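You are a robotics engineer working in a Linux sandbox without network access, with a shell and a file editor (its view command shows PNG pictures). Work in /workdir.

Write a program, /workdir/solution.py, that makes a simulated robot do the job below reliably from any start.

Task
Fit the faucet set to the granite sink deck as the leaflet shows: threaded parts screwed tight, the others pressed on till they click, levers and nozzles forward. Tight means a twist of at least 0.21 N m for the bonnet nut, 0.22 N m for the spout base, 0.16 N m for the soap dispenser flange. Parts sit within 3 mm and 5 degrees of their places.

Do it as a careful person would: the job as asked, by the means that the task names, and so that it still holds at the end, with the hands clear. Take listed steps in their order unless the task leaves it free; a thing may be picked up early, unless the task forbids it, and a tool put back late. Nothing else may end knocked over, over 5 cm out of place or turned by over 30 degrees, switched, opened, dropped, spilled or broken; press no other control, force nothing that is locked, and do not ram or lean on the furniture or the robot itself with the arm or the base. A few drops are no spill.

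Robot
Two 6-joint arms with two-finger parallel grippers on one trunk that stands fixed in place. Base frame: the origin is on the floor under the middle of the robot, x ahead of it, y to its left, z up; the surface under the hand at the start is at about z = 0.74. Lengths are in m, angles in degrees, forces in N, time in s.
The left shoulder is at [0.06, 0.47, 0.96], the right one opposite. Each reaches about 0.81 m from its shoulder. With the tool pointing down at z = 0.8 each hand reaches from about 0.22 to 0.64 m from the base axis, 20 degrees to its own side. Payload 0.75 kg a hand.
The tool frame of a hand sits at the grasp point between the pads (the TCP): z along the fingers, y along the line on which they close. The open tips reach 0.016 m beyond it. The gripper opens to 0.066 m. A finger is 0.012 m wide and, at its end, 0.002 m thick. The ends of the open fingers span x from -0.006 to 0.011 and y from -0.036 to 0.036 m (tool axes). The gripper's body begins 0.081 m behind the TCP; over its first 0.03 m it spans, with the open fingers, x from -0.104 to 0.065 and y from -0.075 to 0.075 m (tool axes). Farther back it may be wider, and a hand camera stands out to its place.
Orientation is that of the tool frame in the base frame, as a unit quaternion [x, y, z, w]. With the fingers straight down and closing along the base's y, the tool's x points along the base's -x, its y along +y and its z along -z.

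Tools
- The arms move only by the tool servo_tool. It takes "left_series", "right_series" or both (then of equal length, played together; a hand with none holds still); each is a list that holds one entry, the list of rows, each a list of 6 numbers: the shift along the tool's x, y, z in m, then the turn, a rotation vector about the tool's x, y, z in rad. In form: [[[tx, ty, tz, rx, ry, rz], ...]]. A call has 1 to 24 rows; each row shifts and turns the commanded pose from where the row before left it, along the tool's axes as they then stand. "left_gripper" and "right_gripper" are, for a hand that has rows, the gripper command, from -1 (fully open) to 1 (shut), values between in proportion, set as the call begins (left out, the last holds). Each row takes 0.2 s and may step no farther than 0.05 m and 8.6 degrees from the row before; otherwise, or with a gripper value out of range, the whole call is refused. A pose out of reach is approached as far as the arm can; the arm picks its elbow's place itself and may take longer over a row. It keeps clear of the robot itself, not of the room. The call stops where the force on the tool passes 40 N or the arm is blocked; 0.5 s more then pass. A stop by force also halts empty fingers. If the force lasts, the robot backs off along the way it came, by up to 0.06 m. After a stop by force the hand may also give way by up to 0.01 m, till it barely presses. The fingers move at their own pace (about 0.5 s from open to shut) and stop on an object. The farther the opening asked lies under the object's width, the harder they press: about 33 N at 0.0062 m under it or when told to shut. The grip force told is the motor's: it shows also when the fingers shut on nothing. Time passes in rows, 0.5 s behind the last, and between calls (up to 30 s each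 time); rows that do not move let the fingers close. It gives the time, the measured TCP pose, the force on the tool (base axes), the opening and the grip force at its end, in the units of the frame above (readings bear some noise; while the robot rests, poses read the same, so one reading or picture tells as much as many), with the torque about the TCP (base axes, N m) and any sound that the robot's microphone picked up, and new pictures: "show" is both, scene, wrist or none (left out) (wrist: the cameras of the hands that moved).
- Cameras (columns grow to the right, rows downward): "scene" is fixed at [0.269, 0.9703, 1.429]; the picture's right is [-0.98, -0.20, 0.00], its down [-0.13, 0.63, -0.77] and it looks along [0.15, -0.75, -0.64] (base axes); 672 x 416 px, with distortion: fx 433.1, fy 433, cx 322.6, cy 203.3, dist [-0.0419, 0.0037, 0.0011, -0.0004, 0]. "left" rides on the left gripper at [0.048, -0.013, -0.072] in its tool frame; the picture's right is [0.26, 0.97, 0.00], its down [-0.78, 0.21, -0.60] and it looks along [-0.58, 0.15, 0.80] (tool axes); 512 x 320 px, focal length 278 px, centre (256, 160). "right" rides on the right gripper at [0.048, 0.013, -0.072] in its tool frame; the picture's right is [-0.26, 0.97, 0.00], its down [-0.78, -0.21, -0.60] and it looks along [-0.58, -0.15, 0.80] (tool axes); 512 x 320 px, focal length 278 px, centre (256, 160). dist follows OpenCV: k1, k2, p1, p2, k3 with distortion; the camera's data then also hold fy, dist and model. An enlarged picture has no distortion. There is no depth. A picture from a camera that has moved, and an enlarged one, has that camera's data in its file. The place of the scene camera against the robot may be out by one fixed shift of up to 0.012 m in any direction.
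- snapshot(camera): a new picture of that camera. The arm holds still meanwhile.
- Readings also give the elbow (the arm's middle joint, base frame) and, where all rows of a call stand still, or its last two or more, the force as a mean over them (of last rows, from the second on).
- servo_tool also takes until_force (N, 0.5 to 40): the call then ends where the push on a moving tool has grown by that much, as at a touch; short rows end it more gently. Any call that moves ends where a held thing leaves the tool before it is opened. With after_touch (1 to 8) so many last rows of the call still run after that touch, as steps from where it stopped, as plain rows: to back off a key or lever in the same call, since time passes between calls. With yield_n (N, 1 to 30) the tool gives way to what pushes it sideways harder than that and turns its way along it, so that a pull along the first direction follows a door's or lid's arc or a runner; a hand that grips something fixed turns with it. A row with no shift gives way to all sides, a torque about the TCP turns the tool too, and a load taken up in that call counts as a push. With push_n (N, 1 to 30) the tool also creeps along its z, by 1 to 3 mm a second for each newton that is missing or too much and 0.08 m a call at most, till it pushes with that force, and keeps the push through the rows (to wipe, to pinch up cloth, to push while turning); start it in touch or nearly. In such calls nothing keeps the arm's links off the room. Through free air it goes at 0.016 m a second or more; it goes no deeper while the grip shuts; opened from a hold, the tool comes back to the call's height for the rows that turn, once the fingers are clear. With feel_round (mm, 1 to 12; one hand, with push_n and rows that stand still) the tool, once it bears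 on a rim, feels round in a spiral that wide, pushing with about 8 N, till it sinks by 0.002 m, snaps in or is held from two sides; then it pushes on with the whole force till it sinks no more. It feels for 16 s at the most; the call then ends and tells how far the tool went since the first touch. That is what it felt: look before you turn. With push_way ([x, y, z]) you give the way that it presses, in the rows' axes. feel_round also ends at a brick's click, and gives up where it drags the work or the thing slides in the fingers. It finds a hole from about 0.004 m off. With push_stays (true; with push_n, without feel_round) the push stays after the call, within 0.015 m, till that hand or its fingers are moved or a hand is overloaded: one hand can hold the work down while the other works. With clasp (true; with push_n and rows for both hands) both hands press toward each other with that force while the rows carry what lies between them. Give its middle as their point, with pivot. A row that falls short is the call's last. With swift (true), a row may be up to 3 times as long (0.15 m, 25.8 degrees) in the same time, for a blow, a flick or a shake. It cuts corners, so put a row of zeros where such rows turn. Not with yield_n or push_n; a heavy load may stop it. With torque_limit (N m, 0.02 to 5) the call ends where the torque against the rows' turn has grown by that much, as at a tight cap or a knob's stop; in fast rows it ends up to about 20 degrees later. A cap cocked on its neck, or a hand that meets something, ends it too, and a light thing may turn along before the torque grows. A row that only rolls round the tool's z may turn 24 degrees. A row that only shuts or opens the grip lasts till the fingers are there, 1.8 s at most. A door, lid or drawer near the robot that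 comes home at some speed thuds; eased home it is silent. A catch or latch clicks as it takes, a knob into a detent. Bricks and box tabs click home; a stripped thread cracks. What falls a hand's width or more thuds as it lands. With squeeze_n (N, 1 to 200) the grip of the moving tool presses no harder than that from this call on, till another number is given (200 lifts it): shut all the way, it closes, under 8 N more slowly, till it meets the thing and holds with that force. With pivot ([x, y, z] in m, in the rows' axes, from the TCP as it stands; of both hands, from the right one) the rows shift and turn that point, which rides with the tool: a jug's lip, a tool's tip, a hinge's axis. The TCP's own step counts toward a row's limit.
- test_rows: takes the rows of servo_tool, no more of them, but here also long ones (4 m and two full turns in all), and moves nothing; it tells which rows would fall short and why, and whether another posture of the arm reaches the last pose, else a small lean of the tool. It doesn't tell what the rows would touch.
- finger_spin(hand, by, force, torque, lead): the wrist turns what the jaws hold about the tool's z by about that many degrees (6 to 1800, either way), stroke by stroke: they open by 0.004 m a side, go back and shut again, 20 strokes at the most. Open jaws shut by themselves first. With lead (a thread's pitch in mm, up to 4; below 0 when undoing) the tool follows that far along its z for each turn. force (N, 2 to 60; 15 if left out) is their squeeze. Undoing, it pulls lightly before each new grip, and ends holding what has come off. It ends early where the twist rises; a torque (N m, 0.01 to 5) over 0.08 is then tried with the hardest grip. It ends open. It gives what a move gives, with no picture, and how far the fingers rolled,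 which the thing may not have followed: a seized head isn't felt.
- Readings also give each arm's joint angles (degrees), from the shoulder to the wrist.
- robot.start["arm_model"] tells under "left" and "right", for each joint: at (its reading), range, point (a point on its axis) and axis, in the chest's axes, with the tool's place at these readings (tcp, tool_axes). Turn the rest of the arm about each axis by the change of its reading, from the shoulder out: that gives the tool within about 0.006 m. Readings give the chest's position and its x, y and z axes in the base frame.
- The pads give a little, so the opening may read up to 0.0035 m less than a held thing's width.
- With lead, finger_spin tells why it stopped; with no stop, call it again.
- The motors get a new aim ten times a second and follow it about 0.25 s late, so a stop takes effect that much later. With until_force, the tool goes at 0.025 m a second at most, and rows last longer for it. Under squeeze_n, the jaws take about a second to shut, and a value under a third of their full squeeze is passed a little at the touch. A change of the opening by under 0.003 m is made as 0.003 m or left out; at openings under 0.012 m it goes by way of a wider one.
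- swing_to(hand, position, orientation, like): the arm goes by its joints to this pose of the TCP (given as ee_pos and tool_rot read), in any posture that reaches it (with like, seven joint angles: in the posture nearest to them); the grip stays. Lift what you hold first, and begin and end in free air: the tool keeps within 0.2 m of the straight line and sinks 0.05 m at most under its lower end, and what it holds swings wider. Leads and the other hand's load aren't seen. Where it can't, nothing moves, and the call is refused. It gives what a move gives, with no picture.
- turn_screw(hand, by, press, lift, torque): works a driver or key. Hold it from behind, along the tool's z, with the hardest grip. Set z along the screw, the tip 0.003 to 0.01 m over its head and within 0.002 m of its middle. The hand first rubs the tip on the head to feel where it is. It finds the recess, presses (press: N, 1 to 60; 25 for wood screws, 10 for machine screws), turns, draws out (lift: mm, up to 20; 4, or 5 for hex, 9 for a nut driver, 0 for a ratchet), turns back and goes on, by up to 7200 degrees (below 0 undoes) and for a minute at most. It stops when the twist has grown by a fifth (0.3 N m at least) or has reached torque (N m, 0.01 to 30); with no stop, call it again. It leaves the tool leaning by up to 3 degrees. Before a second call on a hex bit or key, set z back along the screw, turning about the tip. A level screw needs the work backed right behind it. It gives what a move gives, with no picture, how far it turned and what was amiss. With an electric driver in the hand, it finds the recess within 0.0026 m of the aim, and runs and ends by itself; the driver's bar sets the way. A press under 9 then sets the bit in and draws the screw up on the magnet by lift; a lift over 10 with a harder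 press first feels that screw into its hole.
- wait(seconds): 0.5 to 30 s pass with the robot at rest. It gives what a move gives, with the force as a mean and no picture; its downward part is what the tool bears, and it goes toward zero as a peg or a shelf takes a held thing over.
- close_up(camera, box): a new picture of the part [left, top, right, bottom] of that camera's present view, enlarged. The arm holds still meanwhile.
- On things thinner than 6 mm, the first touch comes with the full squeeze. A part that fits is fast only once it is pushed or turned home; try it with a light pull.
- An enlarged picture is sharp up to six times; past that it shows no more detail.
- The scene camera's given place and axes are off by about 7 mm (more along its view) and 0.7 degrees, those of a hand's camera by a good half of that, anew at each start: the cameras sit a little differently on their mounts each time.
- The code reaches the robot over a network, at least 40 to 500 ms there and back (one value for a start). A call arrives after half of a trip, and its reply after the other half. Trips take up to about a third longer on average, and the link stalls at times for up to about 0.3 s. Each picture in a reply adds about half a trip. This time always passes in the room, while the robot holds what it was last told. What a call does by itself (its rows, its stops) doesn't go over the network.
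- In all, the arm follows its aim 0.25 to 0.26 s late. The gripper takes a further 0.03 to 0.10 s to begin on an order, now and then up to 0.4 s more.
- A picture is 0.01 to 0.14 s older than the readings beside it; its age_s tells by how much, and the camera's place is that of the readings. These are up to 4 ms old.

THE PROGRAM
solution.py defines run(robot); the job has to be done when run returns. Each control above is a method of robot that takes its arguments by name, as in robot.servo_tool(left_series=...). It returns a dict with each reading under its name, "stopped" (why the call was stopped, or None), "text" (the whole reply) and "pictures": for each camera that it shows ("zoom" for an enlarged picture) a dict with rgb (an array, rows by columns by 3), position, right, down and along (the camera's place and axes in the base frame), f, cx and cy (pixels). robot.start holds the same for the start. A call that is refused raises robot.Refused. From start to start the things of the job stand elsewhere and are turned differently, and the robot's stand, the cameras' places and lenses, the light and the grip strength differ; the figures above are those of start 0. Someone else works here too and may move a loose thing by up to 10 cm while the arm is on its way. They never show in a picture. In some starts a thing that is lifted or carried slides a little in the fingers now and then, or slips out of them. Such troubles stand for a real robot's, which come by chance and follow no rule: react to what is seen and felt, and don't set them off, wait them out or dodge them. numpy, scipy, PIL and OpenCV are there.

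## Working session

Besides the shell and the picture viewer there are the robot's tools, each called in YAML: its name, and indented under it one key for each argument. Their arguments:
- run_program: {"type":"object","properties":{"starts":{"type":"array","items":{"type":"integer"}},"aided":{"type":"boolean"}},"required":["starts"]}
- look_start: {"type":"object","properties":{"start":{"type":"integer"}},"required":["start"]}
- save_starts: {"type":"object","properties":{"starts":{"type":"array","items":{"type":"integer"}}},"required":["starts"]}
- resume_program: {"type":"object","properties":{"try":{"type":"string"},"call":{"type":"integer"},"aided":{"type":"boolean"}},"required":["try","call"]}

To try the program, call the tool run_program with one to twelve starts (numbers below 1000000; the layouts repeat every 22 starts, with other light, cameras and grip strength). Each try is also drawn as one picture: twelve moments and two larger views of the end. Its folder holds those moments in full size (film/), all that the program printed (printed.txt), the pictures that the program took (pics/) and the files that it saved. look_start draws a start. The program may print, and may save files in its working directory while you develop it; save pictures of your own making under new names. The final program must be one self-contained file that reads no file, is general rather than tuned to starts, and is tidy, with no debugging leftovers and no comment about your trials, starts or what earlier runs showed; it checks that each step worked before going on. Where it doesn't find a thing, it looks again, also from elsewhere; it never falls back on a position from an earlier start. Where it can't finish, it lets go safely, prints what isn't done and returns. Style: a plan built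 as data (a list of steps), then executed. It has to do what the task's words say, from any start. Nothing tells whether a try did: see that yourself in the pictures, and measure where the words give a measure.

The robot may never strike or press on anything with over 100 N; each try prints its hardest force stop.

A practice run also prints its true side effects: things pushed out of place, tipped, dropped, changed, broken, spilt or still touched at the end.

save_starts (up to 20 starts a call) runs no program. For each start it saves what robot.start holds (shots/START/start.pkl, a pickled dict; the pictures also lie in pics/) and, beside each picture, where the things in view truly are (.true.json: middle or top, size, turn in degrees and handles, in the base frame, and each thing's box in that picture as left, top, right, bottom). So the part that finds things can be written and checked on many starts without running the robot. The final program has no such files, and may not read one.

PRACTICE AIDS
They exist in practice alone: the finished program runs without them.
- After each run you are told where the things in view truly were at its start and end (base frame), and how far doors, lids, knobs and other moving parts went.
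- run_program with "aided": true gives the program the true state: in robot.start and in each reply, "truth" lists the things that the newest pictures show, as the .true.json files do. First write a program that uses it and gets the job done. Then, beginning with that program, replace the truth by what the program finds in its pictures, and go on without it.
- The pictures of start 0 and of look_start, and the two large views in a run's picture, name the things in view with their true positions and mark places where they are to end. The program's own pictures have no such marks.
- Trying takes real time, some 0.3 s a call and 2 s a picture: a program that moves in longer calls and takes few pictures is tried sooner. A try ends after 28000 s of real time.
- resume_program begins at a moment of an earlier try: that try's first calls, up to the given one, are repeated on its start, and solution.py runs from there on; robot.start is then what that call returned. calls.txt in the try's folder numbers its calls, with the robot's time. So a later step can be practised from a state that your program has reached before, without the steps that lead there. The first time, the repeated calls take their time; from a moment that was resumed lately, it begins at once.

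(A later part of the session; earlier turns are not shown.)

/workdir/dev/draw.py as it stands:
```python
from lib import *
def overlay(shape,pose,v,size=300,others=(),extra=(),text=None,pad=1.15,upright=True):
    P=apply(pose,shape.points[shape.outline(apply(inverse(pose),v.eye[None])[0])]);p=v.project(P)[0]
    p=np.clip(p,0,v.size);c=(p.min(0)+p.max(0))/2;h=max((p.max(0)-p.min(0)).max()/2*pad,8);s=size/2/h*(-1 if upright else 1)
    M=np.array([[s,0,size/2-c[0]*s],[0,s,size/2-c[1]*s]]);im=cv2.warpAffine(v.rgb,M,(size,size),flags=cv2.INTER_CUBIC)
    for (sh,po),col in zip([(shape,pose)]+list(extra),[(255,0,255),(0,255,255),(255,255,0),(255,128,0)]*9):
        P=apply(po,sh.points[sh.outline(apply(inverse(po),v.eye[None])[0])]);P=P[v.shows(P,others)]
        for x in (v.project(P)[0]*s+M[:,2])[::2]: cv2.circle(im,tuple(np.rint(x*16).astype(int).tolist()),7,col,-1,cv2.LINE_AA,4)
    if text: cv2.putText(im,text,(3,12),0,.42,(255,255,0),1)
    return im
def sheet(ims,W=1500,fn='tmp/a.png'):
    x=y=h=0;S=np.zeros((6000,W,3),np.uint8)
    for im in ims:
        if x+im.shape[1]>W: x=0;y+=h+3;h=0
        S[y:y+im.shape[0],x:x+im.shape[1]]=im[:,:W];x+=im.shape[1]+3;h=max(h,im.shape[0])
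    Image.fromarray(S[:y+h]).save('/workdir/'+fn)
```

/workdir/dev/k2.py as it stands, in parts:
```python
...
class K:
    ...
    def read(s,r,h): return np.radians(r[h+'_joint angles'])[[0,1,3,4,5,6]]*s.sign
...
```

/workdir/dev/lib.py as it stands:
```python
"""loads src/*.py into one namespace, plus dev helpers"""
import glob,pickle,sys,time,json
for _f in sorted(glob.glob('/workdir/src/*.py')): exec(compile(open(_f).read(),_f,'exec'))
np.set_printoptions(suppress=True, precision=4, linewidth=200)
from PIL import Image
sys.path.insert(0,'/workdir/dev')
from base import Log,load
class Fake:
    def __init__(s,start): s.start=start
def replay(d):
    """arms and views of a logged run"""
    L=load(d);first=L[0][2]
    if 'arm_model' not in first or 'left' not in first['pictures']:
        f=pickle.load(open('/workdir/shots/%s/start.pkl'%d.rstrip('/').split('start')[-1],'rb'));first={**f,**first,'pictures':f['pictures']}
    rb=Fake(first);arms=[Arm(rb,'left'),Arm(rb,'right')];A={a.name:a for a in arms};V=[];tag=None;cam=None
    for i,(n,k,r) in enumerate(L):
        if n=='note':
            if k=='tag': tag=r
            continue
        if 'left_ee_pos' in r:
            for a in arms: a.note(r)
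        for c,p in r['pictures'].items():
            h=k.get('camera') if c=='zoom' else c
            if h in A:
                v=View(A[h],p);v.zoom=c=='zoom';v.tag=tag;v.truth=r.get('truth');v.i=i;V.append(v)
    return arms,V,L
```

```bash
cd /workdir && cat src/15_shapes.py | sed -n 60,202p
```

```text
                faces.append(self.sample_faces(rings[k:k + 2], after[k:k + 2], normals[k], finishes[k]))
                if k:
                    edges.append(self.sample_edges(rings[k], after[k], normals[k - 1], normals[k], painted[k - 1]))
        self.points, self.tangents, self.sides, self.sharp = map(np.concatenate, zip(*edges))
        surface, normals, finishes = map(np.concatenate, zip(*faces))
        cells = self.cells(surface)
        self.solid = np.zeros(cells.max(0) + 2, bool)
        self.solid[tuple(cells.T)] = True
        self.solid = ndimage.binary_fill_holes(self.solid)
        kept = np.unique(cells // 2, axis=0, return_index=True)[1]
        self.surface, self.normals, self.finishes = surface[kept], normals[kept], finishes[kept]
        self.sparse = thinned(self.surface, 6 * MM)

    def sample_edges(self, starts, ends, one_side, other_side, painted):
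        """Points along mesh edges, their directions, the normals on both sides, and which are always drawn."""
        steps = np.linalg.norm(ends - starts, axis=1) / self.spacing
        joined = np.allclose(starts[1:], ends[:-1])
        counts = np.diff(np.rint(np.cumsum(steps)), prepend=0) if joined else np.ceil(steps - 0.3)
        edge = np.repeat(np.arange(len(starts)), counts.astype(int))
        share = (np.arange(len(edge)) - np.searchsorted(edge, edge) + 0.5) / counts[edge]
        sharp = painted | ((one_side * other_side).sum(1) < math.cos(22 * DEG))
        return (starts[edge] + share[:, None] * (ends - starts)[edge], unit(ends - starts)[edge],
                np.stack([one_side, other_side], 1)[edge], sharp[edge])

    def sample_faces(self, firsts, seconds, normals, finish):
        def shares(lengths):
            return np.linspace(0, 1, int(np.linalg.norm(lengths, axis=-1).max() / self.cell * 1.2) + 2)[:, None, None, None]

        rims = firsts + shares(seconds - firsts) * (seconds - firsts)
        points = rims[:, 0] + shares(rims[:, 1] - rims[:, 0]) * (rims[:, 1] - rims[:, 0])
        return points.reshape(-1, 3), np.broadcast_to(normals, points.shape).reshape(-1, 3), np.full(points.size // 3, finish)

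    def cells(self, points):
        return np.floor((points - self.low) / self.cell + 1.5).astype(int)

    def hides(self, points, eye):
        """Which of the points lie behind or in this shape, as seen from the eye (all in its own frame)."""
        ways = eye - points + 1e-9
        limits = np.sort((np.array([self.low, self.high])[:, None] - points) / ways, 0)
        enter, leave = np.maximum(limits[0].max(1), 0), np.minimum(limits[1].min(1), 1)
        hidden = enter < leave
        shares = np.linspace(enter[hidden], leave[hidden], 40)[..., None]
        cells = self.cells(points[hidden] + shares * ways[hidden])
        hidden[hidden] = self.solid[cells[..., 0], cells[..., 1], cells[..., 2]].any(0)
        return hidden

    def outline(self, eye):
        """Indices of the edge points that are seen as edges from the eye."""
        facing = (self.sides @ unit(eye - self.points)[..., None])[..., 0] > 0
        drawn = np.flatnonzero(np.where(self.sharp, facing.any(1), facing[:, 0] != facing[:, 1]))
        return drawn[~self.hides(self.points[drawn] + 1.6 * self.cell * unit(self.sides[drawn].sum(1)), eye)]


class Group:
    """Several (shape, pose) that are matched to pictures as one."""

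    def __init__(self, members):
        self.members = members
        self.points = np.vstack([apply(pose, shape.points) for shape, pose in members])
        self.tangents = np.vstack([shape.tangents @ pose[:3, :3].T for shape, pose in members])
        self.firsts = np.cumsum([0] + [len(shape.points) for shape, _ in members])
        self.middle = (self.points.min(0) + self.points.max(0)) / 2

    def outline(self, eye):
        eyes = [apply(inverse(pose), eye[None])[0] for _, pose in self.members]
        drawn = np.concatenate([first + shape.outline(local) for first, (shape, _), local in zip(self.firsts, self.members, eyes)])
        for first, last, (shape, pose), local in zip(self.firsts, self.firsts[1:], self.members, eyes):
            points = self.points[drawn] + 3 * shape.cell * unit(eye - self.points[drawn])
            drawn = drawn[((drawn >= first) & (drawn < last)) | ~shape.hides(apply(inverse(pose), points), local)]
        return drawn


DECK_HEIGHT = 68 * MM
DECK_FOOT = 160 * MM
# Where the fittings stand along the deck, and where the tray and the stand hold their parts (mm).
STATIONS = {"air gap body": -200, "hot valve": -120, "spout stud": -40, "cold valve": 40, "sprayer hole": 120, "soap stud": 200}
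SLOTS = {"gasket": ("tray", 84.5, 0, 45), "button": ("tray", 23.5, 28, 29.5), "cartridge": ("tray", 32.5, 28, 28.3), "spout": ("stand", 85, 0, 7)}


def cartridge(colour):
    return Shape(lathe(colour, (0, 0), (6.8, 0), (8, 2), (8, 21), "brass", (11.5, 21), (11.5, 24), (6.3, 24), colour,
                       (6.3, 34.3), (5.2, 36), (4, 36), "brass", (4, 54.6), (2.9, 56), (0, 56)))


def lever(colour):
    return Shape(lathe("chrome", (0, 18), (4.5, 18), (4.5, 0), (15, 0), (15, 4.6), (14, 7.9), colour, (13.9, 12.3), "chrome",
                       (13.5, 30.2), (12, 32), (4.5, 32), (4.5, 23), (0, 23)),
                 lathe("chrome", (0, 10), (6, 10), (6, 16), (4.6, 22), "white", (6.4, 58), (2.2, 65), (0, 65), pose=sideways(21)))


def button(colour):
    return Shape(lathe(colour, (0, 0), (3, 0), (4, 1.5), (4, 8), (11, 8), (11, 16.2), (9.8, 17.6), (0, 19)))


def stud(radius, height, ring=None):
    foot = [ring, (0, 0), (15.8, 0), (15.8, 1), (radius, 1), "brass"] if ring else ["brass", (0, 0), (radius, 0)]
    return Shape(lathe(*foot, (radius, height - 1.6), (radius - 0.9, height), (radius - 3, height), (radius - 3, 2), (0, 2)))


def build_shapes():
    """All shapes stand on z = 0 with levers and nozzles along +x; the deck has its top at z = 0."""
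    bend = [(55 - 55 * math.cos(angle), 136 + 55 * math.sin(angle)) for angle in np.linspace(0, math.pi, 19)]
    grooves = [item for z in (13, 18, 23) for item in ((20.5, z), "groove", (20.5, z + 2), "chrome")]
    return {
        "deck": Shape(block("stone", (-45, 45), (-240, 240), (-30, 0)), block("stone", (-55, 55), (-178, -142), (-68, -30)),
                      block("stone", (-55, 55), (142, 178), (-68, -30))),
        "air gap body": Shape(lathe("white", (0, 0), (15, 0), (15, 32), (13.8, 34), (11.8, 34), (11.8, 20), (5.1, 20),
                                    (5.1, 32), (3.4, 32), (3.4, 20), (0, 20))),
        "hot valve": stud(12, 22, "red"), "cold valve": stud(12, 22, "blue"), "spout stud": stud(13, 25), "soap stud": stud(10, 15),
        "sprayer hole": Shape(lathe("stone", (17, 0), (15, 0), (15, -30), (17, -30))),
        "tray": Shape(block("wood", (-124, 124), (-48, 48), (0, 38))),
        "rails": Shape(*[block("wood", (x - 31, x + 31), (y - 2, y + 2), (38, 45)) for x in (-84.5, 84.5) for y in (-13, 13)]),
        "stand": Shape(block("wood", (-124, 124), (-43.5, 43.5), (0, 38))),
        "leaflet": Shape(block("white", (0, 300), (-225, 225), (-6, 0))),
        "gasket": Shape(lathe("black", (20, 0), (26, 0), (26, 3), (14, 3), (14, 0), (20, 0))),
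        "red cartridge": cartridge("red"), "blue cartridge": cartridge("blue"),
        "hot lever": lever("red"), "cold lever": lever("blue"), "red button": button("red"), "blue button": button("blue"),
        "spout base": Shape(lathe("chrome", (13.5, 12), (13.5, 0), (26, 0), (26, 3.6), (20, 9), (18, 11.5), (18, 33.7), (15.1, 40),
                                  (11.6, 40), (10, 37.5), (10, 26), (13.5, 26), (13.5, 12))),
        "nut": Shape(lathe("brass", (12, 0), (16, 0), (16, 14.5), (14.5, 16), (9, 16), sides=6),
                     lathe("brass", (12, 16), (7, 16), (7, 12), (13, 12), (13, 0), (14, 0))),
        "escutcheon": Shape(lathe("chrome", (20, 15), (20, 0), (25.8, 0), (25.8, 2.6), (23.1, 6), (22.5, 29), (18, 35.8), (7, 36),
                                  (7, 32.4), (20, 28), (20, 15))),
        "cap": Shape(lathe("white", (0, 12), (15.7, 12), (15.7, 0), (17.7, 0), (17.7, 14.8), (16.7, 16), (0, 16))),
        "cover": Shape(lathe("chrome", (0, 50), (18.5, 50), (18.5, 0), (20.5, 0), *grooves, (20.5, 51), (19.8, 53.4), (18.2, 55.2),
                             (16, 56.4), (9, 57.7), (0, 58))),
        "flange": Shape(lathe("chrome", (10.5, 8), (10.5, 0), (21, 0), (21, 2.8), (16.3, 7.4), (15, 21.8), (12.9, 24), (7.7, 24),
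                              (6.7, 22), (6.7, 16), (10.5, 16), (10.5, 8))),
        "holder": Shape(lathe("black", (10.5, 20), (10.5, 0), (12, 0), (14, 2.5), (14, 14), (21.7, 14), (21.7, 17), (17, 21), (15.4, 40),
                              (11.7, 40), (10.7, 38), (10.5, 20))),
        "pump": Shape(lathe("white", (0, 0), (2.6, 0), (2.6, 16), (6, 22), (6, 52), (11, 52), (11, 61), (3.5, 61), (3.5, 77),
                            (2.6, 78), (0, 78))),
        "pump head": Shape(lathe("chrome", (0, 12), (4, 12), (4, 0), (11.5, 0), (11.5, 20), (9.8, 21.7), (0, 22.5)),
                           tube("chrome", 3.4, [(9, 17), (40, 18.6), (43.5, 18.8), (46, 17.8), (53.5, 13.5)])),
        "sprayer": Shape(lathe("black", (0, 0), (8, 0), (10, 3), (10, 30), "chrome", (13, 30), (12.2, 50), (13.3, 76), (13.4, 109),
                               (11, 110), (0, 111)),
                         lathe("chrome", (0, 0), (9, 0), (15.1, 29.5), (13.2, 29.5), "black", (13.2, 30.5), (0, 30.5),
                               pose=sideways(97, -7)),
                         block("black", (-18, -10), (-5.5, 5.5), (61, 106))),
        "spout": Shape(lathe("brass", (0, 0), (7.5, 0), (9, 2.5), (9, 30.5), "chrome", (13.4, 30.5), (13.4, 39.5), (10, 44.5), (0, 44.5)),
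                       tube("chrome", 10, [(0, 42), (0, 127), *bend, (110, 127), (110, 123)]),
                       lathe("chrome", (0, 108.2), (11.4, 108.2), (11.4, 125.5), (0, 125.5), pose=shift(x=110 * MM))),
    }
```

```bash
cd /workdir && cat src/50_grasp.py src/60_route.py
```

```text
# ---------------------------------------------------------------- grasps

SPINS = np.arange(0, 360, 5) * DEG
PITCHES = np.arange(-175, 181, 5) * DEG


@dataclass(frozen=True)
class Grip:
    """A round or hexagonal stretch of a part's axis that the fingers may close on (mm, degrees).

    Only a firm grip serves to fasten the part. On a soft part the fingers shut no farther than a given gap.
    The stretch may also lie on a nozzle that sticks out at some height.
    """
    low: float
    high: float
    width: float
    opening: float = 0.0
    sides: int = 0
    cost: float = 0.0
    shut: float = 0.0
    depth: float = 9.0
    steepest: float = 62.0
    firm: bool = True
    nozzle: float = 0.0

    @property
    def frame(self):
        return shift(z=self.nozzle * MM) @ turn(1, math.pi / 2 * bool(self.nozzle))

    @property
    def gap(self):
        return min((self.opening or self.width + 16) * MM, GRIP_OPEN)

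    def poses(self):
        """Tool poses in the part's frame, by spin about the stretch and pitch from its top."""
        length, pitch = self.high - self.low, PITCHES
        pad_z = 16.5 - np.minimum(min(length / 2, self.depth), max(self.depth, 9) - 3 * np.sin(pitch) ** 2)
        pad_x = 3 + np.clip(2 * np.sin(2 * pitch), -1, 1) * max(0, 5 - length / 3)
        corners = (16.5 - pad_z) * -np.cos(pitch) - (np.array([[-2], [8]]) - pad_x) * np.sin(pitch)
        middle = (self.low + self.high) / 2
        height = np.where(np.cos(pitch) > 0, np.maximum(middle, self.low - corners.min(0)), np.minimum(middle, self.high - corners.max(0)))
        return self.frame @ turn(2, SPINS)[:, None] @ shift(z=height * MM) @ hand_down(0, pitch) @ shift(-pad_x * MM, 0, -pad_z * MM)


GRIPS = {
    "gasket": [Grip(-depth, 3 + depth, 52, 66, cost=cost, shut=47) for depth, cost in ((4.5, 0), (2, 1.5), (0, 3))],
    "cartridge": [Grip(27, 36, 12.6, 30)],
    "spout base": [Grip(14, 34, 36)],
    "nut": [Grip(2.5, 15, 32, sides=6), Grip(2.5, 15, 36, 48, cost=2, firm=False)],
    "escutcheon": [Grip(10, 29, 45.5)],
    "lever": [Grip(14, 30, 27), Grip(20, 30, 27, cost=0.3)],
    "button": [Grip(10, 17, 22, 36)],
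    "cap": [Grip(2.5, 15, 35.4), Grip(10, 16, 35.4, 45, cost=2, depth=3.5, firm=False)],
    "cover": [Grip(27, 51, 41)],
    "flange": [Grip(9, 22, 31)],
    "holder": [Grip(23, 40, 32), Grip(33, 40, 31, 41, cost=2, depth=3.5, firm=False)],
    "pump": [Grip(53.5, 61, 22, 32), Grip(63, 78, 7, 17, cost=0.3, depth=5), Grip(30, 50, 12, 22, cost=0.3),
             Grip(53.5, 61, 22, 31, cost=1.5, depth=3), Grip(30, 50, 12, 21, cost=1.5, depth=2.7)],
    "pump head": [Grip(3, 20, 23), Grip(14, 21, 23, 33, cost=2, depth=3.5, firm=False),
                  Grip(18, 36, 6.8, 18, cost=2, firm=False, nozzle=18)],
    "sprayer": [Grip(34, 58, 24), Grip(60, 80, 25.5, cost=0.1), Grip(88, 106, 26.8, cost=0.2),
                Grip(34, 58, 24, 31, cost=1.5), Grip(10, 28, 20, 28, cost=2, firm=False)],
    "spout": [Grip(low, low + 20, 20, 38, cost=low / 100, depth=12, steepest=82) for low in (52, 72, 92, 112)],
    "air gap body": [Grip(12, 32, 30)],
    "soap stud": [Grip(4, 15, 20)],
}
# The top faces that the fingertips can press on: inner and outer radius, and height (mm).
TOPS = {"gasket": (14, 26, 3), "lever": (4.5, 12, 32), "button": (0, 10, 18.5), "cap": (0, 16, 16), "cover": (0, 16, 57.5),
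        "holder": (11.7, 15.4, 40), "pump head": (0, 10, 22)}
KEYED = ("lever", "pump head", "sprayer", "spout")

# How a part can rest on the table: the lean of its axis and its roll about it (degrees), and how unusual that is.
STANDING, UPSIDE_DOWN = (0, 0, 0), (180, 0, 1)
RESTS = {
    "gasket": [STANDING],
    "cartridge": [STANDING, (79.6, 0, 1)],
    "spout base": [STANDING, (105, 0, 1), UPSIDE_DOWN],
    "nut": [STANDING, (90, 0, 1), UPSIDE_DOWN],
    "escutcheon": [STANDING, (97, 0, 1), UPSIDE_DOWN],
    "lever": [STANDING, (93.5, 82.5, 1), (93.5, -82.5, 1), (174, 0, 1)],
    "button": [STANDING, (45, 0, 1), UPSIDE_DOWN],
    "cap": [STANDING, (90, 0, 1), UPSIDE_DOWN],
    "cover": [STANDING, (90, 0, 0)],
    "flange": [STANDING, (107, 0, 1), UPSIDE_DOWN],
    "holder": [STANDING, (105, 0, 1), (56, 0, 1), UPSIDE_DOWN],
    "pump": [(81, 0, 0)],
    "pump head": [STANDING, (90, 81, 1), (90, -81, 1), UPSIDE_DOWN],
    "sprayer": [(89, 90, 0), (89, -90, 0)],
    "spout": [(91, 90, 1), (91, -90, 1)],
}


def family(kind):
    """The kind without its colour."""
    return kind.split(" ", 1)[1] if kind.startswith(("red ", "blue ", "hot ", "cold ")) else kind


class Grasps:
    """All the ways to hold one kind of part, as arrays by grip, spin and pitch."""

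    def __init__(self, kind, shape, hand):
        self.hand, self.grips, self.keyed = hand, GRIPS[family(kind)], family(kind) in KEYED
        self.round = not self.keyed and not self.grips[0].sides
        self.poses = np.array([grip.poses() for grip in self.grips])
        self.rests = rest_poses(kind, shape)
        self.costs = np.zeros(self.poses.shape[:3])
        self.flimsy = np.reshape([0 if grip.firm else np.inf for grip in self.grips], (-1, 1, 1))
        for grip, poses, costs in zip(self.grips, self.poses, self.costs):
            costs += grip.cost
            if kind == "spout":
                costs += np.where(np.abs(np.cos(SPINS)) < 0.6, (np.cos(SPINS) / 0.3) ** 2, np.inf)[:, None]
            if grip.sides:
                costs[np.abs(wrap(SPINS - math.pi / 2, 2 * math.pi / grip.sides)) > DEG] = np.inf
            points = np.vstack([hand.points(gap) - [0, 0, back] for gap in ((grip.width + 7) * MM, grip.gap) for back in (0, 15 * MM)])
            room = self.room(shape, shape.solid, poses if self.keyed else poses[:1], points, np.tile(np.array([0.5, 0.5, 6])[hand.margins], 4))
            costs += np.where(room < 0, np.inf, 0)
            if self.keyed:
                places = apply(inverse(grip.frame), (np.moveaxis(np.indices(shape.solid.shape), 0, -1) - 1) * shape.cell + shape.low)
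                outlying = shape.solid & (np.linalg.norm(places[..., :2], axis=-1) >= (grip.width / 2 + 2.5) * MM)
                room = self.room(shape, outlying, poses, hand.points(grip.width * MM), 0)
                costs += np.where(room < 1.5, np.inf, np.maximum(4 - room, 0) / 1.5)

    @staticmethod
    def room(shape, solid, poses, points, needed):
        """By how many mm more than needed the points of the hand clear, at each pose, some cells of a shape."""
        room = ndimage.distance_transform_edt(~np.pad(solid, 14)) * shape.cell / MM
        cells = (np.clip(shape.cells(apply(row, points)) + 14, 0, np.array(room.shape) - 1) for row in poses)
        return np.array([(room[tuple(np.moveaxis(row, -1, 0))] - needed).min(-1) for row in cells])

    def rate(self, arm, pose, relief, budget=np.inf, any_spin=False):
        """Cost of each grasp for a part at this pose: infinite where the arm can't take and lift it within the budget."""
        costs = self.costs.min(1, keepdims=True) + 0 * self.poses[..., 0, 0] if any_spin else self.costs.copy()
        costs[-self.poses[..., :3, 2] @ pose[2, :3] < math.cos(self.grips[0].steepest * DEG)] = np.inf
        index = costs < budget
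        costs[index] += posture_costs(arm, pose @ self.poses[index])
        for k, grip in enumerate(self.grips):
            for gap, dip in ((grip.gap, 3.5 * MM), (grip.width * MM, 0.5 * MM)):
                for index in np.array_split(np.argwhere((costs < budget)[k]), 6):
                    points = apply(pose @ self.poses[(k, *index.T)], self.hand.points(gap))
                    costs[(k, *index.T)] += relief.crowding(points, self.hand.margins, dip) / 2
        return np.where(costs < budget, costs, np.inf)

    def shared(self, costs):
        """A round part may be turned in the hand at no cost, so any spin counts for all."""
        return costs if self.keyed else np.broadcast_to(costs.min(1, keepdims=True), costs.shape)


def posture_costs(arm, tools):
    """Infinite where the arm can't stand at the tool pose, just above it and just behind it; else low for an easy posture."""
    behind = tools @ shift(z=-0.035)
    q, above = arm.solve(tools), arm.solve(shift(z=0.05) @ tools)
    back, camera = arm.solve(behind, q), (behind @ [0.058, 0, -0.08, 1])[..., [0, 2]]
    fine = (arm.comfortable(q) & arm.comfortable(above) & arm.reaches(back) & (np.abs(q[..., 3] - above[..., 3]) < 40 * DEG)
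            & (tools[..., 0, 3] - arm.hand * tools[..., 0, 2] > 0.16) & (camera > np.add(BODY, 0.018)).any(-1))
    bend, kink = np.minimum(q[..., 2], above[..., 2]) - arm.crank, np.minimum(np.abs(q[..., 4]), np.abs(above[..., 4]))
    cost = (((tools[..., 2, 0] + 0.35) / 0.6) ** 2 + (tools[..., 2, 1] / 0.5) ** 2 + (22 * DEG / bend) ** 3 + (27 * DEG / kink) ** 3
            + (q[..., 1] / (67 * DEG)) ** 20 + (back[..., 2] / (152 * DEG)) ** 30 + (q[..., 3] / (100 * DEG)) ** 4 + (q[..., 5] / (140 * DEG)) ** 4)
    return np.where(fine, cost, np.inf)


def rest_poses(kind, shape):
    """The poses in which a part lies on the plane z = 0 with its middle over the origin, each with how unusual it is."""
    poses = []
    for lean, roll, oddness in RESTS.get(family(kind), ()):
        pose = turn(1, lean * DEG) @ turn(2, roll * DEG)
        middle = apply(pose, shape.middle[None])[0]
        poses.append((shift(-middle[0], -middle[1], -apply(pose, shape.points)[:, 2].min()) @ pose, oddness))
    return poses
# ---------------------------------------------------------------- routes

DETOUR = 2.5
HOPELESS = 60


@dataclass
class Move:
    """Take a part with this arm and grasp, and bring it to the pose."""
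    cost: float
    arm: Arm
    grip: Grip
    grasp: np.ndarray
    pose: np.ndarray
    final: bool

    def __lt__(self, other):
        return self.cost < other.cost


def stroke_costs(costs, steps):
    """Cost of starting at each spin and turning clockwise by so many steps of spin."""
    return np.mean([np.roll(costs, k, 1) for k in range(steps + 1)], 0)


class Router:
    """Chooses the arm and grasp that get a part to its goal, if need be by way of a free spot on the table."""

    def __init__(self, scene, arms):
        self.scene, self.arms, self.known = scene, arms, {}

    def grasps(self, thing):
        if thing.kind not in self.known:
            self.known[thing.kind] = Grasps(thing.kind, thing.shape, self.scene.hand)
        return self.known[thing.kind]

    def best(self, grasps, arm, taking, leaving, pose, final):
        """The cheapest move, given the costs of the grasps at both ends."""
        total = taking + grasps.shared(leaving)
        grip, spin, pitch = np.unravel_index(total.argmin(), total.shape)
        if not grasps.keyed:
            pose = pose @ turn(2, SPINS[leaving[grip, :, pitch].argmin()] - SPINS[spin])
        return Move(total.min(), arm, grasps.grips[grip], grasps.poses[grip, spin, pitch], pose, final)

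    def spots(self, relief, radius):
        """Free places among the things on the table, the roomiest first."""
        area = ConvexHull(self.scene.area).equations
        grid = np.stack(np.meshgrid(np.arange(0.27, 0.6, 0.006), np.arange(-0.5, 0.5, 0.006)), -1).reshape(-1, 2)
        grid = grid[(grid @ area[:, :2].T + area[:, 2] < -radius).all(1)]
        room = cv2.distanceTransform((relief.maps[0] < relief.table).astype(np.uint8), cv2.DIST_L2, 5)[relief.cells(grid)] * relief.CELL
        spots = []
        for index in np.argsort(np.abs(grid[:, 1]) / 6 - np.minimum(room, radius + 0.04)):
            if room[index] > radius and all(np.linalg.norm(grid[index] - spot) > 0.045 for spot in spots):
                spots.append(grid[index])
        return spots[:24]

    def onward(self, grasps, pose, relief, finishing, budget):
        """Cost of taking a part up again from this pose and getting it home."""
        upright = pose[2, 2] > 0.99 and grasps.round
        return min((grasps.rate(arm, pose, relief, budget - grasps.shared(costs), upright) + grasps.shared(costs)).min()
                   for arm, costs in finishing.items())

    def with_caution(self, search, thing, *details):
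        """The move that a search finds with wide margins round all things, else with narrower ones."""
        for caution in (1.0, 0.33, 0.0):
            move = search(thing, *details, self.scene.relief(thing, caution))
            if move.cost < HOPELESS:
                return move
        raise Failed(f"there is no way to get at the {thing.kind}")

    def next_move(self, thing, goal, step):
        return self.with_caution(self.search, thing, goal, step)

    def next_turn(self, thing, goal):
        return self.with_caution(self.search_turn, thing, goal)

    def regrasp(self, thing, threaded):
        return self.with_caution(self.search_hold, thing, threaded)

    def push_on(self, thing):
        return self.with_caution(self.search_push, thing)

    def search(self, thing, goal, step, relief):
        """The first move of the cheapest way to bring a part to its goal."""
        grasps = self.grasps(thing)
        taking = {arm: grasps.rate(arm, thing.pose, relief) for arm in self.arms}
        fitting = {arm: grasps.rate(arm, goal, relief, any_spin=not grasps.keyed) + grasps.flimsy for arm in self.arms}
        if step.twist:
            fitting = {arm: np.minimum(stroke_costs(costs, 12), stroke_costs(costs, 6) + 1.5) for arm, costs in fitting.items()}
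        best = min(self.best(grasps, arm, taking[arm], fitting[arm], goal, True) for arm in self.arms)
        best.cost, finishing = min(best.cost, HOPELESS), dict(fitting)
        for angle in np.arange(-160, 181, 20) * DEG if thing.kind == "sprayer" else ():
            pose, detour = goal @ turn(2, angle), DETOUR + abs(angle)
            for arm in self.arms:
                leaving = grasps.rate(arm, pose, relief, best.cost - detour) + detour + grasps.flimsy
                finishing[arm] = np.minimum(finishing[arm], leaving)
                best = min(best, self.best(grasps, arm, taking[arm], leaving, pose, True))
        least = DETOUR + 1 + sum(min(costs.min() for costs in end.values()) for end in (taking, finishing))
        for pose, detour in self.stopovers(thing, relief):
            if best.cost <= least:
                break
            for arm in self.arms:
                budget = best.cost - detour - min(costs.min() for costs in finishing.values()) - grasps.shared(taking[arm])
                leaving = grasps.rate(arm, shift(z=2.5 * MM) @ pose, relief, budget, grasps.round)
                move = self.best(grasps, arm, taking[arm], leaving + detour, pose, False)
                if move < best:
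                    progress = angle_between(thing.pose[:3, 2], UP) - angle_between(pose[:3, 2], UP)
                    move.cost += min(self.onward(grasps, pose, relief, finishing, best.cost - move.cost), 30 - 5 * progress)
                    best = min(best, move)
        return best

    def search_turn(self, thing, goal, relief):
        """The move that turns a part in its seat as far as it can towards its goal."""
        grasps, moves = self.grasps(thing), []
        angle = heading(inverse(thing.pose) @ goal)
        for arm in self.arms:
            worst = grasps.rate(arm, thing.pose, relief)
            for turned in np.linspace(0, angle, int(abs(angle) / (15 * DEG)) + 2)[1:]:
                pose = thing.pose @ turn(2, turned)
                worst = np.maximum(worst, grasps.rate(arm, pose, relief, np.where(np.isfinite(worst), np.inf, 0)))
                moves.append(self.best(grasps, arm, worst, 10 * abs(angle - turned), pose, True))
        return min(moves)

    def search_hold(self, thing, threaded, relief):
        """The move that takes hold of a part where it is."""
        grasps, moves = self.grasps(thing), []
        for arm in self.arms:
            costs = grasps.rate(arm, thing.pose, relief) + grasps.flimsy
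            if threaded:
                costs += stroke_costs(grasps.rate(arm, thing.pose, relief, any_spin=True), 6)
            moves.append(self.best(grasps, arm, costs, np.zeros_like(costs), thing.pose, True))
        return min(moves)

    def search_push(self, thing, relief):
        """The move that sets the fingertips on a part's top, as upright as can be."""
        inner, outer, height = TOPS[family(thing.kind)]
        grip, moves = Grip(height, height, 0, inner + outer - 2), []
        grasps = (turn(2, SPINS)[:, None] @ shift(z=height * MM) @ hand_down(0, PITCHES[np.abs(PITCHES) < 50 * DEG])).reshape(-1, 4, 4)
        grasps = grasps @ shift(-3 * MM, 0, -16.5 * MM)
        tools = thing.pose @ grasps
        shared = relief.crowding(apply(tools, self.scene.hand.points(grip.gap)), self.scene.hand.margins) + 30 * (1 + grasps[:, 2, 2])
        for arm in self.arms:
            costs = shared + posture_costs(arm, tools)
            moves.append(Move(costs.min(), arm, grip, grasps[costs.argmin()], thing.pose, True))
        return min(moves)

    def drag(self, handle, motion):
        """The move that holds a thing on the deck while the deck makes a motion."""
        scene, grasps = self.scene, self.grasps(handle)
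        after = [thing if thing.loose else thing.moved(motion) for thing in scene.things if thing is not handle]
        ends = (handle.pose, scene.relief(handle)), (motion @ handle.pose, scene.relief(things=after))
        costs = {arm: sum(grasps.rate(arm, *end) for end in ends) + grasps.flimsy for arm in self.arms}
        return min(self.best(grasps, arm, costs[arm], np.zeros_like(costs[arm]), motion @ handle.pose, True) for arm in self.arms)

    def clear_away(self, thing, coming):
        """The move that takes a part to a spot which stays free when other things come."""
        grasps, moves = self.grasps(thing), [Move(HOPELESS, *[None] * 5)]
        later = self.scene.relief(thing, things=self.scene.things + coming)
        taking = {arm: np.minimum(*[grasps.rate(arm, thing.pose, self.scene.relief(thing, caution)) + risk for caution, risk in ((1, 0), (0.33, 3))])
                  for arm in self.arms}
        for (pose, detour), arm in itertools.product(self.stopovers(thing, later), self.arms):
            if min(moves).cost > DETOUR + 1 + taking[arm].min():
                leaving = grasps.rate(arm, shift(z=2.5 * MM) @ pose, later, min(moves).cost - detour - grasps.shared(taking[arm]), grasps.round)
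                moves.append(self.best(grasps, arm, taking[arm], leaving + detour, pose, False))
        if min(moves).cost >= HOPELESS:
            raise Failed(f"there is no way to clear the {thing.kind} away")
        return min(moves)

    def aside(self, arm, thing, hold):
        """A pose on the table at which an arm can leave the part that it holds, else the one where it took it."""
        relief, hand, options = self.scene.relief(thing), self.scene.hand, [(HOPELESS, thing.pose)]
        for pose, detour in self.stopovers(thing, relief):
            poses = pose @ turn(2, [0] if self.grasps(thing).keyed else SPINS[::3])
            tools = shift(z=2.5 * MM) @ poses @ inverse(hold)
            costs = detour + posture_costs(arm, tools) + relief.crowding(apply(tools, hand.points(arm.gap + 0.012)), hand.margins)
            options.append((costs.min(), poses[costs.argmin()]))
        return min(options, key=MERIT)[1]

    def stopovers(self, thing, relief):
        """Poses in which a part can be left on the table and taken anew, with the cost of doing so."""
        grasps = self.grasps(thing)
        for spot in self.spots(relief, 0.02):
            for rest, oddness in grasps.rests:
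                for yaw in SPINS[::6] if grasps.keyed or abs(rest[2, 2]) < 0.99 else [0] if grasps.round else SPINS[:12:3]:
                    pose = shift(*spot, self.scene.table) @ turn(2, yaw) @ rest
                    if not relief.touches(apply(pose, thing.shape.sparse), 2).any():
                        yield pose, DETOUR + 2 * oddness
```

```bash
cd /workdir && cat dev/harness.py | head -90; cat dev/o.sh; cat dev/track.py; dev/o.sh 040_start6 20 45
```

```text
"""dev wrappers: log of calls, overlays of fits, state snapshots"""
import lib
from lib import *
from draw import overlay,sheet
import os
class H:
    out=None;tiles=[];robot=None;t0=time.time();nsheet=0
def say(*a):
    print(*a,file=H.out,flush=True)
def fmt(x,k=1000,n=1): return '['+' '.join(f'{v*k:.{n}f}' for v in np.ravel(x))+']'
def start(robot):
    H.out=open('out.txt','w');H.robot=Log(robot);H.tiles=[];H.nsheet=0;return H.robot
def flush():
    if H.tiles:
        x=y=h=0;W=1500;S=np.zeros((4000,W,3),np.uint8)
        for im in H.tiles:
            if x+im.shape[1]>W: x=0;y+=h+3;h=0
            S[y:y+im.shape[0],x:x+im.shape[1]]=im[:,:W];x+=im.shape[1]+3;h=max(h,im.shape[0])
        Image.fromarray(S[:y+h]).save(f'sheet{H.nsheet:02d}.jpg',quality=88);H.nsheet+=1;H.tiles=[]
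def tile(im,text=None):
    im=np.ascontiguousarray(im).copy()
    if text: cv2.putText(im,text,(3,12),0,.42,(255,255,0),1)
    H.tiles.append(im)
    if sum(t.shape[0]*t.shape[1] for t in H.tiles)>1500*900: flush()
NAMES={}
_locate=lib.locate
def locate_(shape,pose,views,spread,frame=None,others=(),**k):
    p,s=_locate(shape,pose,views,spread,frame,others,**k)
    if H.out and not getattr(H,'quiet',False):
        n=NAMES.get(id(shape),'deck+');c=shape.middle if frame is None or n!='deck+' else frame[:3,3];m=apply(p,c[None])[0]-apply(pose,c[None])[0]
        say(f'   fit {n} {spread[0]} score {s:.2f} moved {fmt(m)} turned {fmt(Rotation.from_matrix((p@inverse(pose))[:3,:3]).as_rotvec(),1/DEG)} -> {fmt(p[:3,3])}')
        if (spread[0]==3.5 and spread[1]<1 or spread[0]==1) and s<getattr(H,'last',0)+.06: return p,s
        H.last=s
        try: tile(overlay(shape,p,views[-1],size=240,others=others,text=f'{H.base+H.robot.n} {n} {s:.2f}'))
        except Exception as e: say('overlay',e)
    return p,s
lib.locate=locate_;locate=locate_
_call=Arm.call
def call_(self,rows,**o):
    goal=self.target;r=_call(self,rows,**o);e=to_step(inverse(goal)@self.pose)
    extra=[l for l in r['text'].split('\n') if not l.startswith(('left_','right_','time_s','chest','left joints allow','right joints allow','stops so far'))]
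    say(f'{H.base+H.robot.n} t{r["time_s"]:.0f} {self.name[0]} n{len(rows)} {({k:(np.round(v,2).tolist() if k in("push_way","pivot") else v) for k,v in o.items() if k!="show"} or "")} at {fmt(self.pose[:3,3])} err {fmt(self.pose[:3,3]-goal[:3,3])} {fmt(goal[:3,:3]@e[3:],1/DEG)} F{fmt(self.force,1,0)} T{fmt(self.torque,1,2)} gap {self.gap*1e3:.1f}'+(f' push {self.push:.0f}' if self.push else ''),' | '.join(x for x in extra if x.strip())[:300])
    return r
Arm.call=call_
def names(w):
    for k,s in w.scene.shapes.items(): NAMES[id(s)]=k
def scene_zoom(P,size=.08,text=''):
    c=H.robot.start['pictures']['scene'];d=np.array(P)-c['position'];z=d@c['along'];u=c['cx']+c['f']*(d@c['right'])/z;v=c['cy']+c['f']*(d@c['down'])/z;h=max(size*c['f']/z/2,30)
    r=H.robot.close_up(camera='scene',box=[int(u-1.6*h),int(v-h),int(u+1.6*h),int(v+h)]);im=r['pictures']['zoom']['rgb']
    tile(cv2.resize(im,None,fx=240/im.shape[0],fy=240/im.shape[0],interpolation=cv2.INTER_AREA),f'{H.robot.n} {text}')
def wide(v,text=''):
    tile(cv2.resize(v.rgb[::-1,::-1],(384,240),interpolation=cv2.INTER_AREA),f'{H.robot.n} {text}')
def resumed(robot,number):
    """fills in what robot.start lacks after a resume"""
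    first=pickle.load(open(f'/workdir/shots/{number}/start.pkl','rb'))
    H.first=first;robot.start={**first,**robot.start,'pictures':first['pictures']}
def snap(w,tag):
    th=w.scene.things
    S=dict(call=H.base+H.robot.n,things=[(t.kind,t.pose,t.loose) for t in th],arm=w.arm and w.arm.name,load=w.load and th.index(w.load),hold=w.hold,grip=w.grip and w.grip.__dict__,
           scene={k:v for k,v in w.scene.__dict__.items() if k not in('shapes','hand','things','unseen')},deck=(getattr(w,'deck_place',None),getattr(w,'returns_left',6)),arms=[{k:getattr(a,k) for k in('errors','goal','way','trim','push','aim','aim_known','grip')} for a in w.arms])
    pickle.dump(S,open(f'snap_{tag}.pkl','wb'));say('SNAP',tag,S['call'])
H.base=0
def restore(robot,cls,fn,plan=PLAN):
    S=pickle.load(open('/workdir/runs/'+fn,'rb'));w=cls(robot,plan);names(w);w.scene.__dict__.update(S['scene']);H.base=S['call']
    for k,p,l in S['things']: w.scene.add(k,p,l)
    if not w.scene.of_kind('rails'): w.scene.add('rails',w.scene.of_kind('tray')[0].pose,True)
    w.deck_place,w.returns_left=S.get('deck',(None,6))
    for a,d in zip(w.arms,S['arms']):
        a.__dict__.update(d);a.sample=Arm(Fake(H.first),a.name).sample;a.sample.arm=a
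        if a.name==S['arm']: w.arm=a
    if S['load'] is not None: w.load=w.scene.things[S['load']];w.hold=S['hold'];w.grip=Grip(**{k:v for k,v in S['grip'].items() if k!='place'})
    return w
def side_look(w,P,size=.04,dist=.16,tilts=(62,55,48),text='',yaws=(0,-15,15,-30,30,-45,45,-60,60),px=400):
    a=w.arm;P=np.array(P);rel=w.scene.relief(w.load)
    for tilt in tilts:
      for yaw in yaws:
        for dd in(dist,dist*1.3,dist*1.7):
          R=hand_down(yaw*DEG,tilt*DEG);d=R[:3,:3]@unit(np.array([-.25,.1*a.side,.95]))
          T=shift(*(P-d*dd-R[:3,:3]@[.048,-.013*a.side,-.072]))@R;q=a.solve(T)
          if a.comfortable(q) and w.clear(q[None],rel):
            try: w.travel(T,show='wrist')
            except Failed: continue
            v=a.view().enlarged(P+size/2*np.vstack([np.eye(3),-np.eye(3)]));H.robot.note('tag',('side',text,P))
            tile(cv2.resize(v.rgb[::-1,::-1],None,fx=px/v.rgb.shape[0],fy=px/v.rgb.shape[0]),f'{H.robot.n} {text}');return v
    say('no side look',text)

def truth(w,name):
    return [(t['centre'],t['foot_top_z'],t['yaw'],t['tilt']) for t in w.arm.reply.get('truth',[]) if name in t['name']]
def save_scene(w,V=None):
    pickle.dump((w.scene.table,[(t.kind,t.pose,t.loose) for t in w.scene.things]),open('things.pkl','wb'))
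#!/bin/bash
# usage: o.sh run [from] [to] : compact log
f=/workdir/runs/$1/out.txt; [ -f $f ] || f=$(ls -d /workdir/runs/$1*|head -1)/out.txt
awk -v a=${2:-0} -v b=${3:-99999} '{if($2 ~ /^t[0-9]+$/) n=$1} n>=a && n<=b' $f | if [ -n "$FULL" ]; then cat; else sed -E 's/ T\[[^]]*\]//; s/(err \[[^]]*\]) \[[^]]*\]/\1/'; fi | sed -E 's/ +at / /; s/ t[0-9]+ / /; s/ +$//' | cut -c1-${W:-170}
"""python3 dev/track.py RUN NAME... : when the truth of things changed"""
import sys,pickle
def track(d,names):
    last={};i=-1
    with open(f'/workdir/runs/{d}/log.pkl','rb') as f:
        while True:
            try: n,k,r=pickle.load(f)
            except EOFError: return
            if n=='note': continue
            i+=1
            for t in r.get('truth') or []:
                if any(x in t['name'] for x in names):
                    v=[round(x*1e3) for x in t['centre']]+[t['yaw'],t['tilt']];o=last.get(t['name'])
                    if not o or max(abs(a-b) for a,b in zip(v,o[0]))>1.5: print(f"{o[1] if o else ''}-{i}",t['name'],v);last[t['name']]=[v,i]
                    else: o[1]=i
track(sys.argv[1],sys.argv[2:])
21 r n8 [507.9 58.0 863.7] err [-0.2 0.3 0.9] F[12 14 -2] gap 47.6
22 r n4 [507.6 57.6 856.9] err [-0.5 -0.1 1.1] F[1 1 3] gap 47.6
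23 r n3 [507.9 57.4 850.8] err [-0.2 -0.2 -0.0] F[-0 0 2] gap 47.6
24 l n1 [339.8 359.6 1057.3] err [-0.2 -0.4 -2.7] F[-1 0 1] gap 66.0
   fit deck+ 2 score 0.31 moved [0.8 0.1 0.0] turned [-0.0 0.0 0.0] -> [0.7 -0.2 0.1]
26 r n1 [507.9 57.1 849.5] err [-0.2 -0.6 -1.3] F[0 -0 2] gap 47.6
   fit deck+ 2 score 0.69 moved [1.0 0.6 -0.5] turned [0.0 0.0 -0.0] -> [0.9 1.1 -0.5]
   fit gasket 1.5 score 0.50 moved [1.8 0.5 -0.8] turned [0.5 -1.5 0.0] -> [507.8 56.7 837.1]
  sighted #27 [1.8 0.2 -2.1] hold [8.6 -0.5 10.7]
28 r n3 [507.5 56.4 847.4] err [-0.6 -1.2 -3.4] F[2 3 2] gap 47.6
29 r n3 [507.4 56.3 846.9] err [-0.6 -1.3 -4.0] F[1 1 2] gap 47.6
30 r n3 [506.9 56.2 846.1] err [-1.2 -1.4 -4.7] F[-6 -7 0] gap 47.6
31 r n3 [506.4 56.5 846.0] err [-1.6 -1.2 -4.8] F[-1 -2 1] gap 47.6
32 r n3 [505.7 56.5 845.9] err [-2.4 -1.1 -4.9] F[-7 -8 0] gap 47.6
33 r n3 [505.5 56.4 845.9] err [-2.6 -1.2 -4.9] F[-7 -9 -0] gap 47.6
34 r n3 [506.4 57.8 849.6] err [-1.7 0.1 -1.2] F[-9 -10 -0] gap 47.6
35 r n3 [506.4 57.9 849.5] err [-1.7 0.3 -1.3] F[-1 -2 1] gap 47.6
36 r n3 [506.3 57.9 849.3] err [-1.8 0.3 -1.5] F[-2 -2 1] gap 47.6
37 r n3 [506.1 57.7 849.2] err [-2.0 0.1 -1.6] F[4 5 1] gap 47.6
  drop #37 lean 1.3 [-0.1 0.5 28.6] gap 0.0476
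38 r n2 [505.6 57.7 850.2] err [-2.4 0.1 -0.7] F[-3 -4 -0] gap 65.6
39 r n6 [497.7 47.4 877.2] err [-1.1 1.2 6.1] F[10 12 -2] gap 65.6
40 l n13 [221.4 550.6 1121.4] err [0.2 -0.1 -0.1] F[1 0 -4] gap 66.0
41 r n4 [446.1 31.0 901.6] err [-0.8 -0.1 0.5] F[7 9 -1] gap 65.6
   fit deck+ 2 score 0.47 moved [0.2 -0.1 0.4] turned [0.0 0.0 0.2] -> [-0.2 -1.6 0.8]
   fit gasket 0.4 score 0.12 moved [-0.4 0.5 -1.8] turned [0.0 0.0 -0.0] -> [505.9 56.8 805.5]
   fit gasket 1 score 0.71 moved [-0.2 1.1 1.9] turned [-22.6 -16.7 -0.0] -> [506.5 56.7 825.4]
  check #42 h 18.0 turn 0.0 lean 28 | true foot 6 tilt 28
43 r n3 [496.1 -65.2 945.5] err [276.1 484.8 -174.5] F[8 7 -0] gap 65.6
44 r n24 [220.5 -549.5 1120.2] err [0.5 0.5 0.2] F[4 -1 4] gap 65.6
45 l n23 [493.3 80.6 867.3] err [-0.2 0.6 -0.3] F[-5 4 2] gap 66.0
   fit gasket 3.5 score 0.74 moved [0.4 -0.5 0.5] turned [-0.1 -0.2 -0.5] -> [507.0 56.3 825.9]
  grab #45 l cost 2 grip gasket -4.5/9.0 tilt 40 [507 57 827]
```

```bash
cd /workdir && cat > tmp/g1.py <<'E'
import sys,pickle,re,numpy as np
def load(d):
    L=[]
    with open(f'/workdir/runs/{d}/log.pkl','rb') as f:
        while True:
            try: n,k,r=pickle.load(f)
            except EOFError: return L
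            if n=='note': continue
            r={a:b for a,b in r.items() if a!='pictures'}
            L.append((n,k,r))
if __name__=='__main__':
  for s in (0,1,6,7,9,12,16,19):
    d=f'040_start{s}';L=load(d);S=open(f'/workdir/runs/{d}/steps.txt').read()
    for m in re.finditer(r'sighted #(\d+).*\n  drop #(\d+) (.*)\n(.*)',S):
        a,b=int(m[1]),int(m[2])
        T=lambda i:{t['name']:t for t in L[i][2].get('truth') or []}
        i=max(j for j in range(a+1) if 'spout gasket' in T(j));g=T(i)['spout gasket']
        dk=[T(j)['granite sink deck'] for j in range(a+1) if 'granite sink deck' in T(j)][-1]
        j=min(j for j in range(b+1,len(L)) if 'spout gasket' in T(j));g2=T(j)['spout gasket']
        if s==0: print(g,dk)
        print(s,a,i,b,g['centre'],g['tilt'],'->',g2['centre'],g2['tilt'],dk['centre'],dk['yaw'],m[3])
E
python3 tmp/g1.py
```

```text
{'name': 'spout gasket', 'centre': [0.616, 0.143, 0.838], 'size': [0.052, 0.052, 0.003], 'yaw': 7.0, 'tilt': 1, 'foot_top_z': [0.836, 0.84]} {'name': 'granite sink deck', 'centre': [0.615, 0.182, 0.791], 'size': [0.48, 0.11, 0.102], 'yaw': 91.0, 'tilt': 0, 'foot_top_z': [0.74, 0.842]}
0 37 37 46 [0.616, 0.143, 0.838] 1 -> [0.616, 0.142, 0.809] 0 [0.615, 0.182, 0.791] 91.0 lean 0.8 at [0.1 -0.4 27.2] gap 0.0461
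1 52 52 60 [0.628, 0.145, 0.838] 2 -> [0.627, 0.146, 0.829] 18 [0.626, 0.106, 0.791] -91.0 lean 2.3 at [-0.3 0.4 28.6] gap 0.0496
1 133 133 149 [0.629, 0.147, 0.836] 1 -> [0.627, 0.147, 0.809] 0 [0.626, 0.106, 0.791] -91.0 lean 1.2 at [0.5 -0.3 28.8] gap 0.0496
6 27 27 37 [0.506, 0.055, 0.839] 1 -> [0.504, 0.056, 0.828] 28 [0.505, 0.015, 0.791] -90.0 lean 1.3 at [-0.1 0.5 28.6] gap 0.0476
6 65 65 69 [0.507, 0.055, 0.836] 2 -> [0.507, 0.053, 0.828] 38 [0.505, 0.015, 0.791] -90.0 lean 0.6 at [-0.1 0.3 28.4] gap 0.0496
6 132 132 137 [0.507, 0.056, 0.838] 1 -> [0.506, 0.056, 0.828] 25 [0.505, 0.015, 0.791] -90.0 lean 0.2 at [-0.3 0.3 26.7] gap 0.0496
6 163 163 167 [0.505, 0.053, 0.838] 1 -> [0.505, 0.056, 0.829] 21 [0.505, 0.015, 0.791] -90.0 lean 0.9 at [-0.0 0.3 25.9] gap 0.05
6 193 193 209 [0.507, 0.055, 0.837] 2 -> [0.505, 0.055, 0.809] 0 [0.505, 0.015, 0.791] -90.0 lean 0.8 at [-2.1 1.8 25.9] gap 0.0496
7 34 34 46 [0.6, -0.031, 0.838] 0 -> [0.6, -0.03, 0.829] 23 [0.598, -0.07, 0.791] -92.0 lean 0.9 at [0.1 0.3 31.8] gap 0.0459
7 72 72 75 [0.597, -0.03, 0.837] 0 -> [0.599, -0.03, 0.809] 0 [0.598, -0.07, 0.791] -92.0 lean 0.6 at [-0.2 -0.0 26.5] gap 0.0504
9 54 54 62 [0.606, 0.104, 0.837] 1 -> [0.604, 0.105, 0.828] 19 [0.605, 0.065, 0.791] -90.0 lean 2.0 at [-0.3 -0.1 27.6] gap 0.0504
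12 86 86 94 [0.556, -0.046, 0.838] 1 -> [0.556, -0.045, 0.828] 30 [0.555, -0.085, 0.791] -90.0 lean 1.1 at [-0.1 0.2 25.5] gap 0.0464
12 120 120 129 [0.557, -0.044, 0.837] 1 -> [0.555, -0.046, 0.809] 0 [0.555, -0.085, 0.791] -90.0 lean 0.8 at [-0.6 -0.1 27.0] gap 0.0494
16 78 78 92 [0.488, 0.057, 0.838] 1 -> [0.485, 0.058, 0.828] 40 [0.487, 0.016, 0.791] -89.0 lean 4.6 at [0.1 0.9 32.7] gap 0.047
16 152 152 162 [0.486, 0.057, 0.838] 1 -> [0.487, 0.055, 0.809] 0 [0.487, 0.016, 0.791] -89.0 lean 1.6 at [-0.3 -0.2 26.6] gap 0.051
19 34 34 41 [0.589, -0.001, 0.837] 0 -> [0.591, 0.0, 0.829] 23 [0.588, -0.041, 0.791] -94.0 lean 0.9 at [-0.2 0.0 26.6] gap 0.0462
19 67 67 72 [0.589, -0.001, 0.837] 4 -> [0.588, 0.003, 0.828] 47 [0.588, -0.041, 0.791] -94.0 lean 1.1 at [-0.1 0.2 26.7] gap 0.0498
19 138 138 144 [0.588, -0.002, 0.837] 0 -> [0.587, 0.002, 0.828] 46 [0.588, -0.041, 0.791] -94.0 lean 0.9 at [-0.5 -0.1 27.8] gap 0.0507
19 207 207 211 [0.59, -0.002, 0.838] 3 -> [0.59, 0.0, 0.828] 30 [0.588, -0.041, 0.791] -94.0 lean 0.6 at [0.3 0.2 28.7] gap 0.0496
19 237 237 243 [0.59, 0.0, 0.841] 0 -> [0.591, -0.001, 0.809] 0 [0.588, -0.041, 0.791] -94.0 lean 1.1 at [0.0 -0.2 27.0] gap 0.0498
```

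View /workdir/runs/040_start6/sheet00.jpg

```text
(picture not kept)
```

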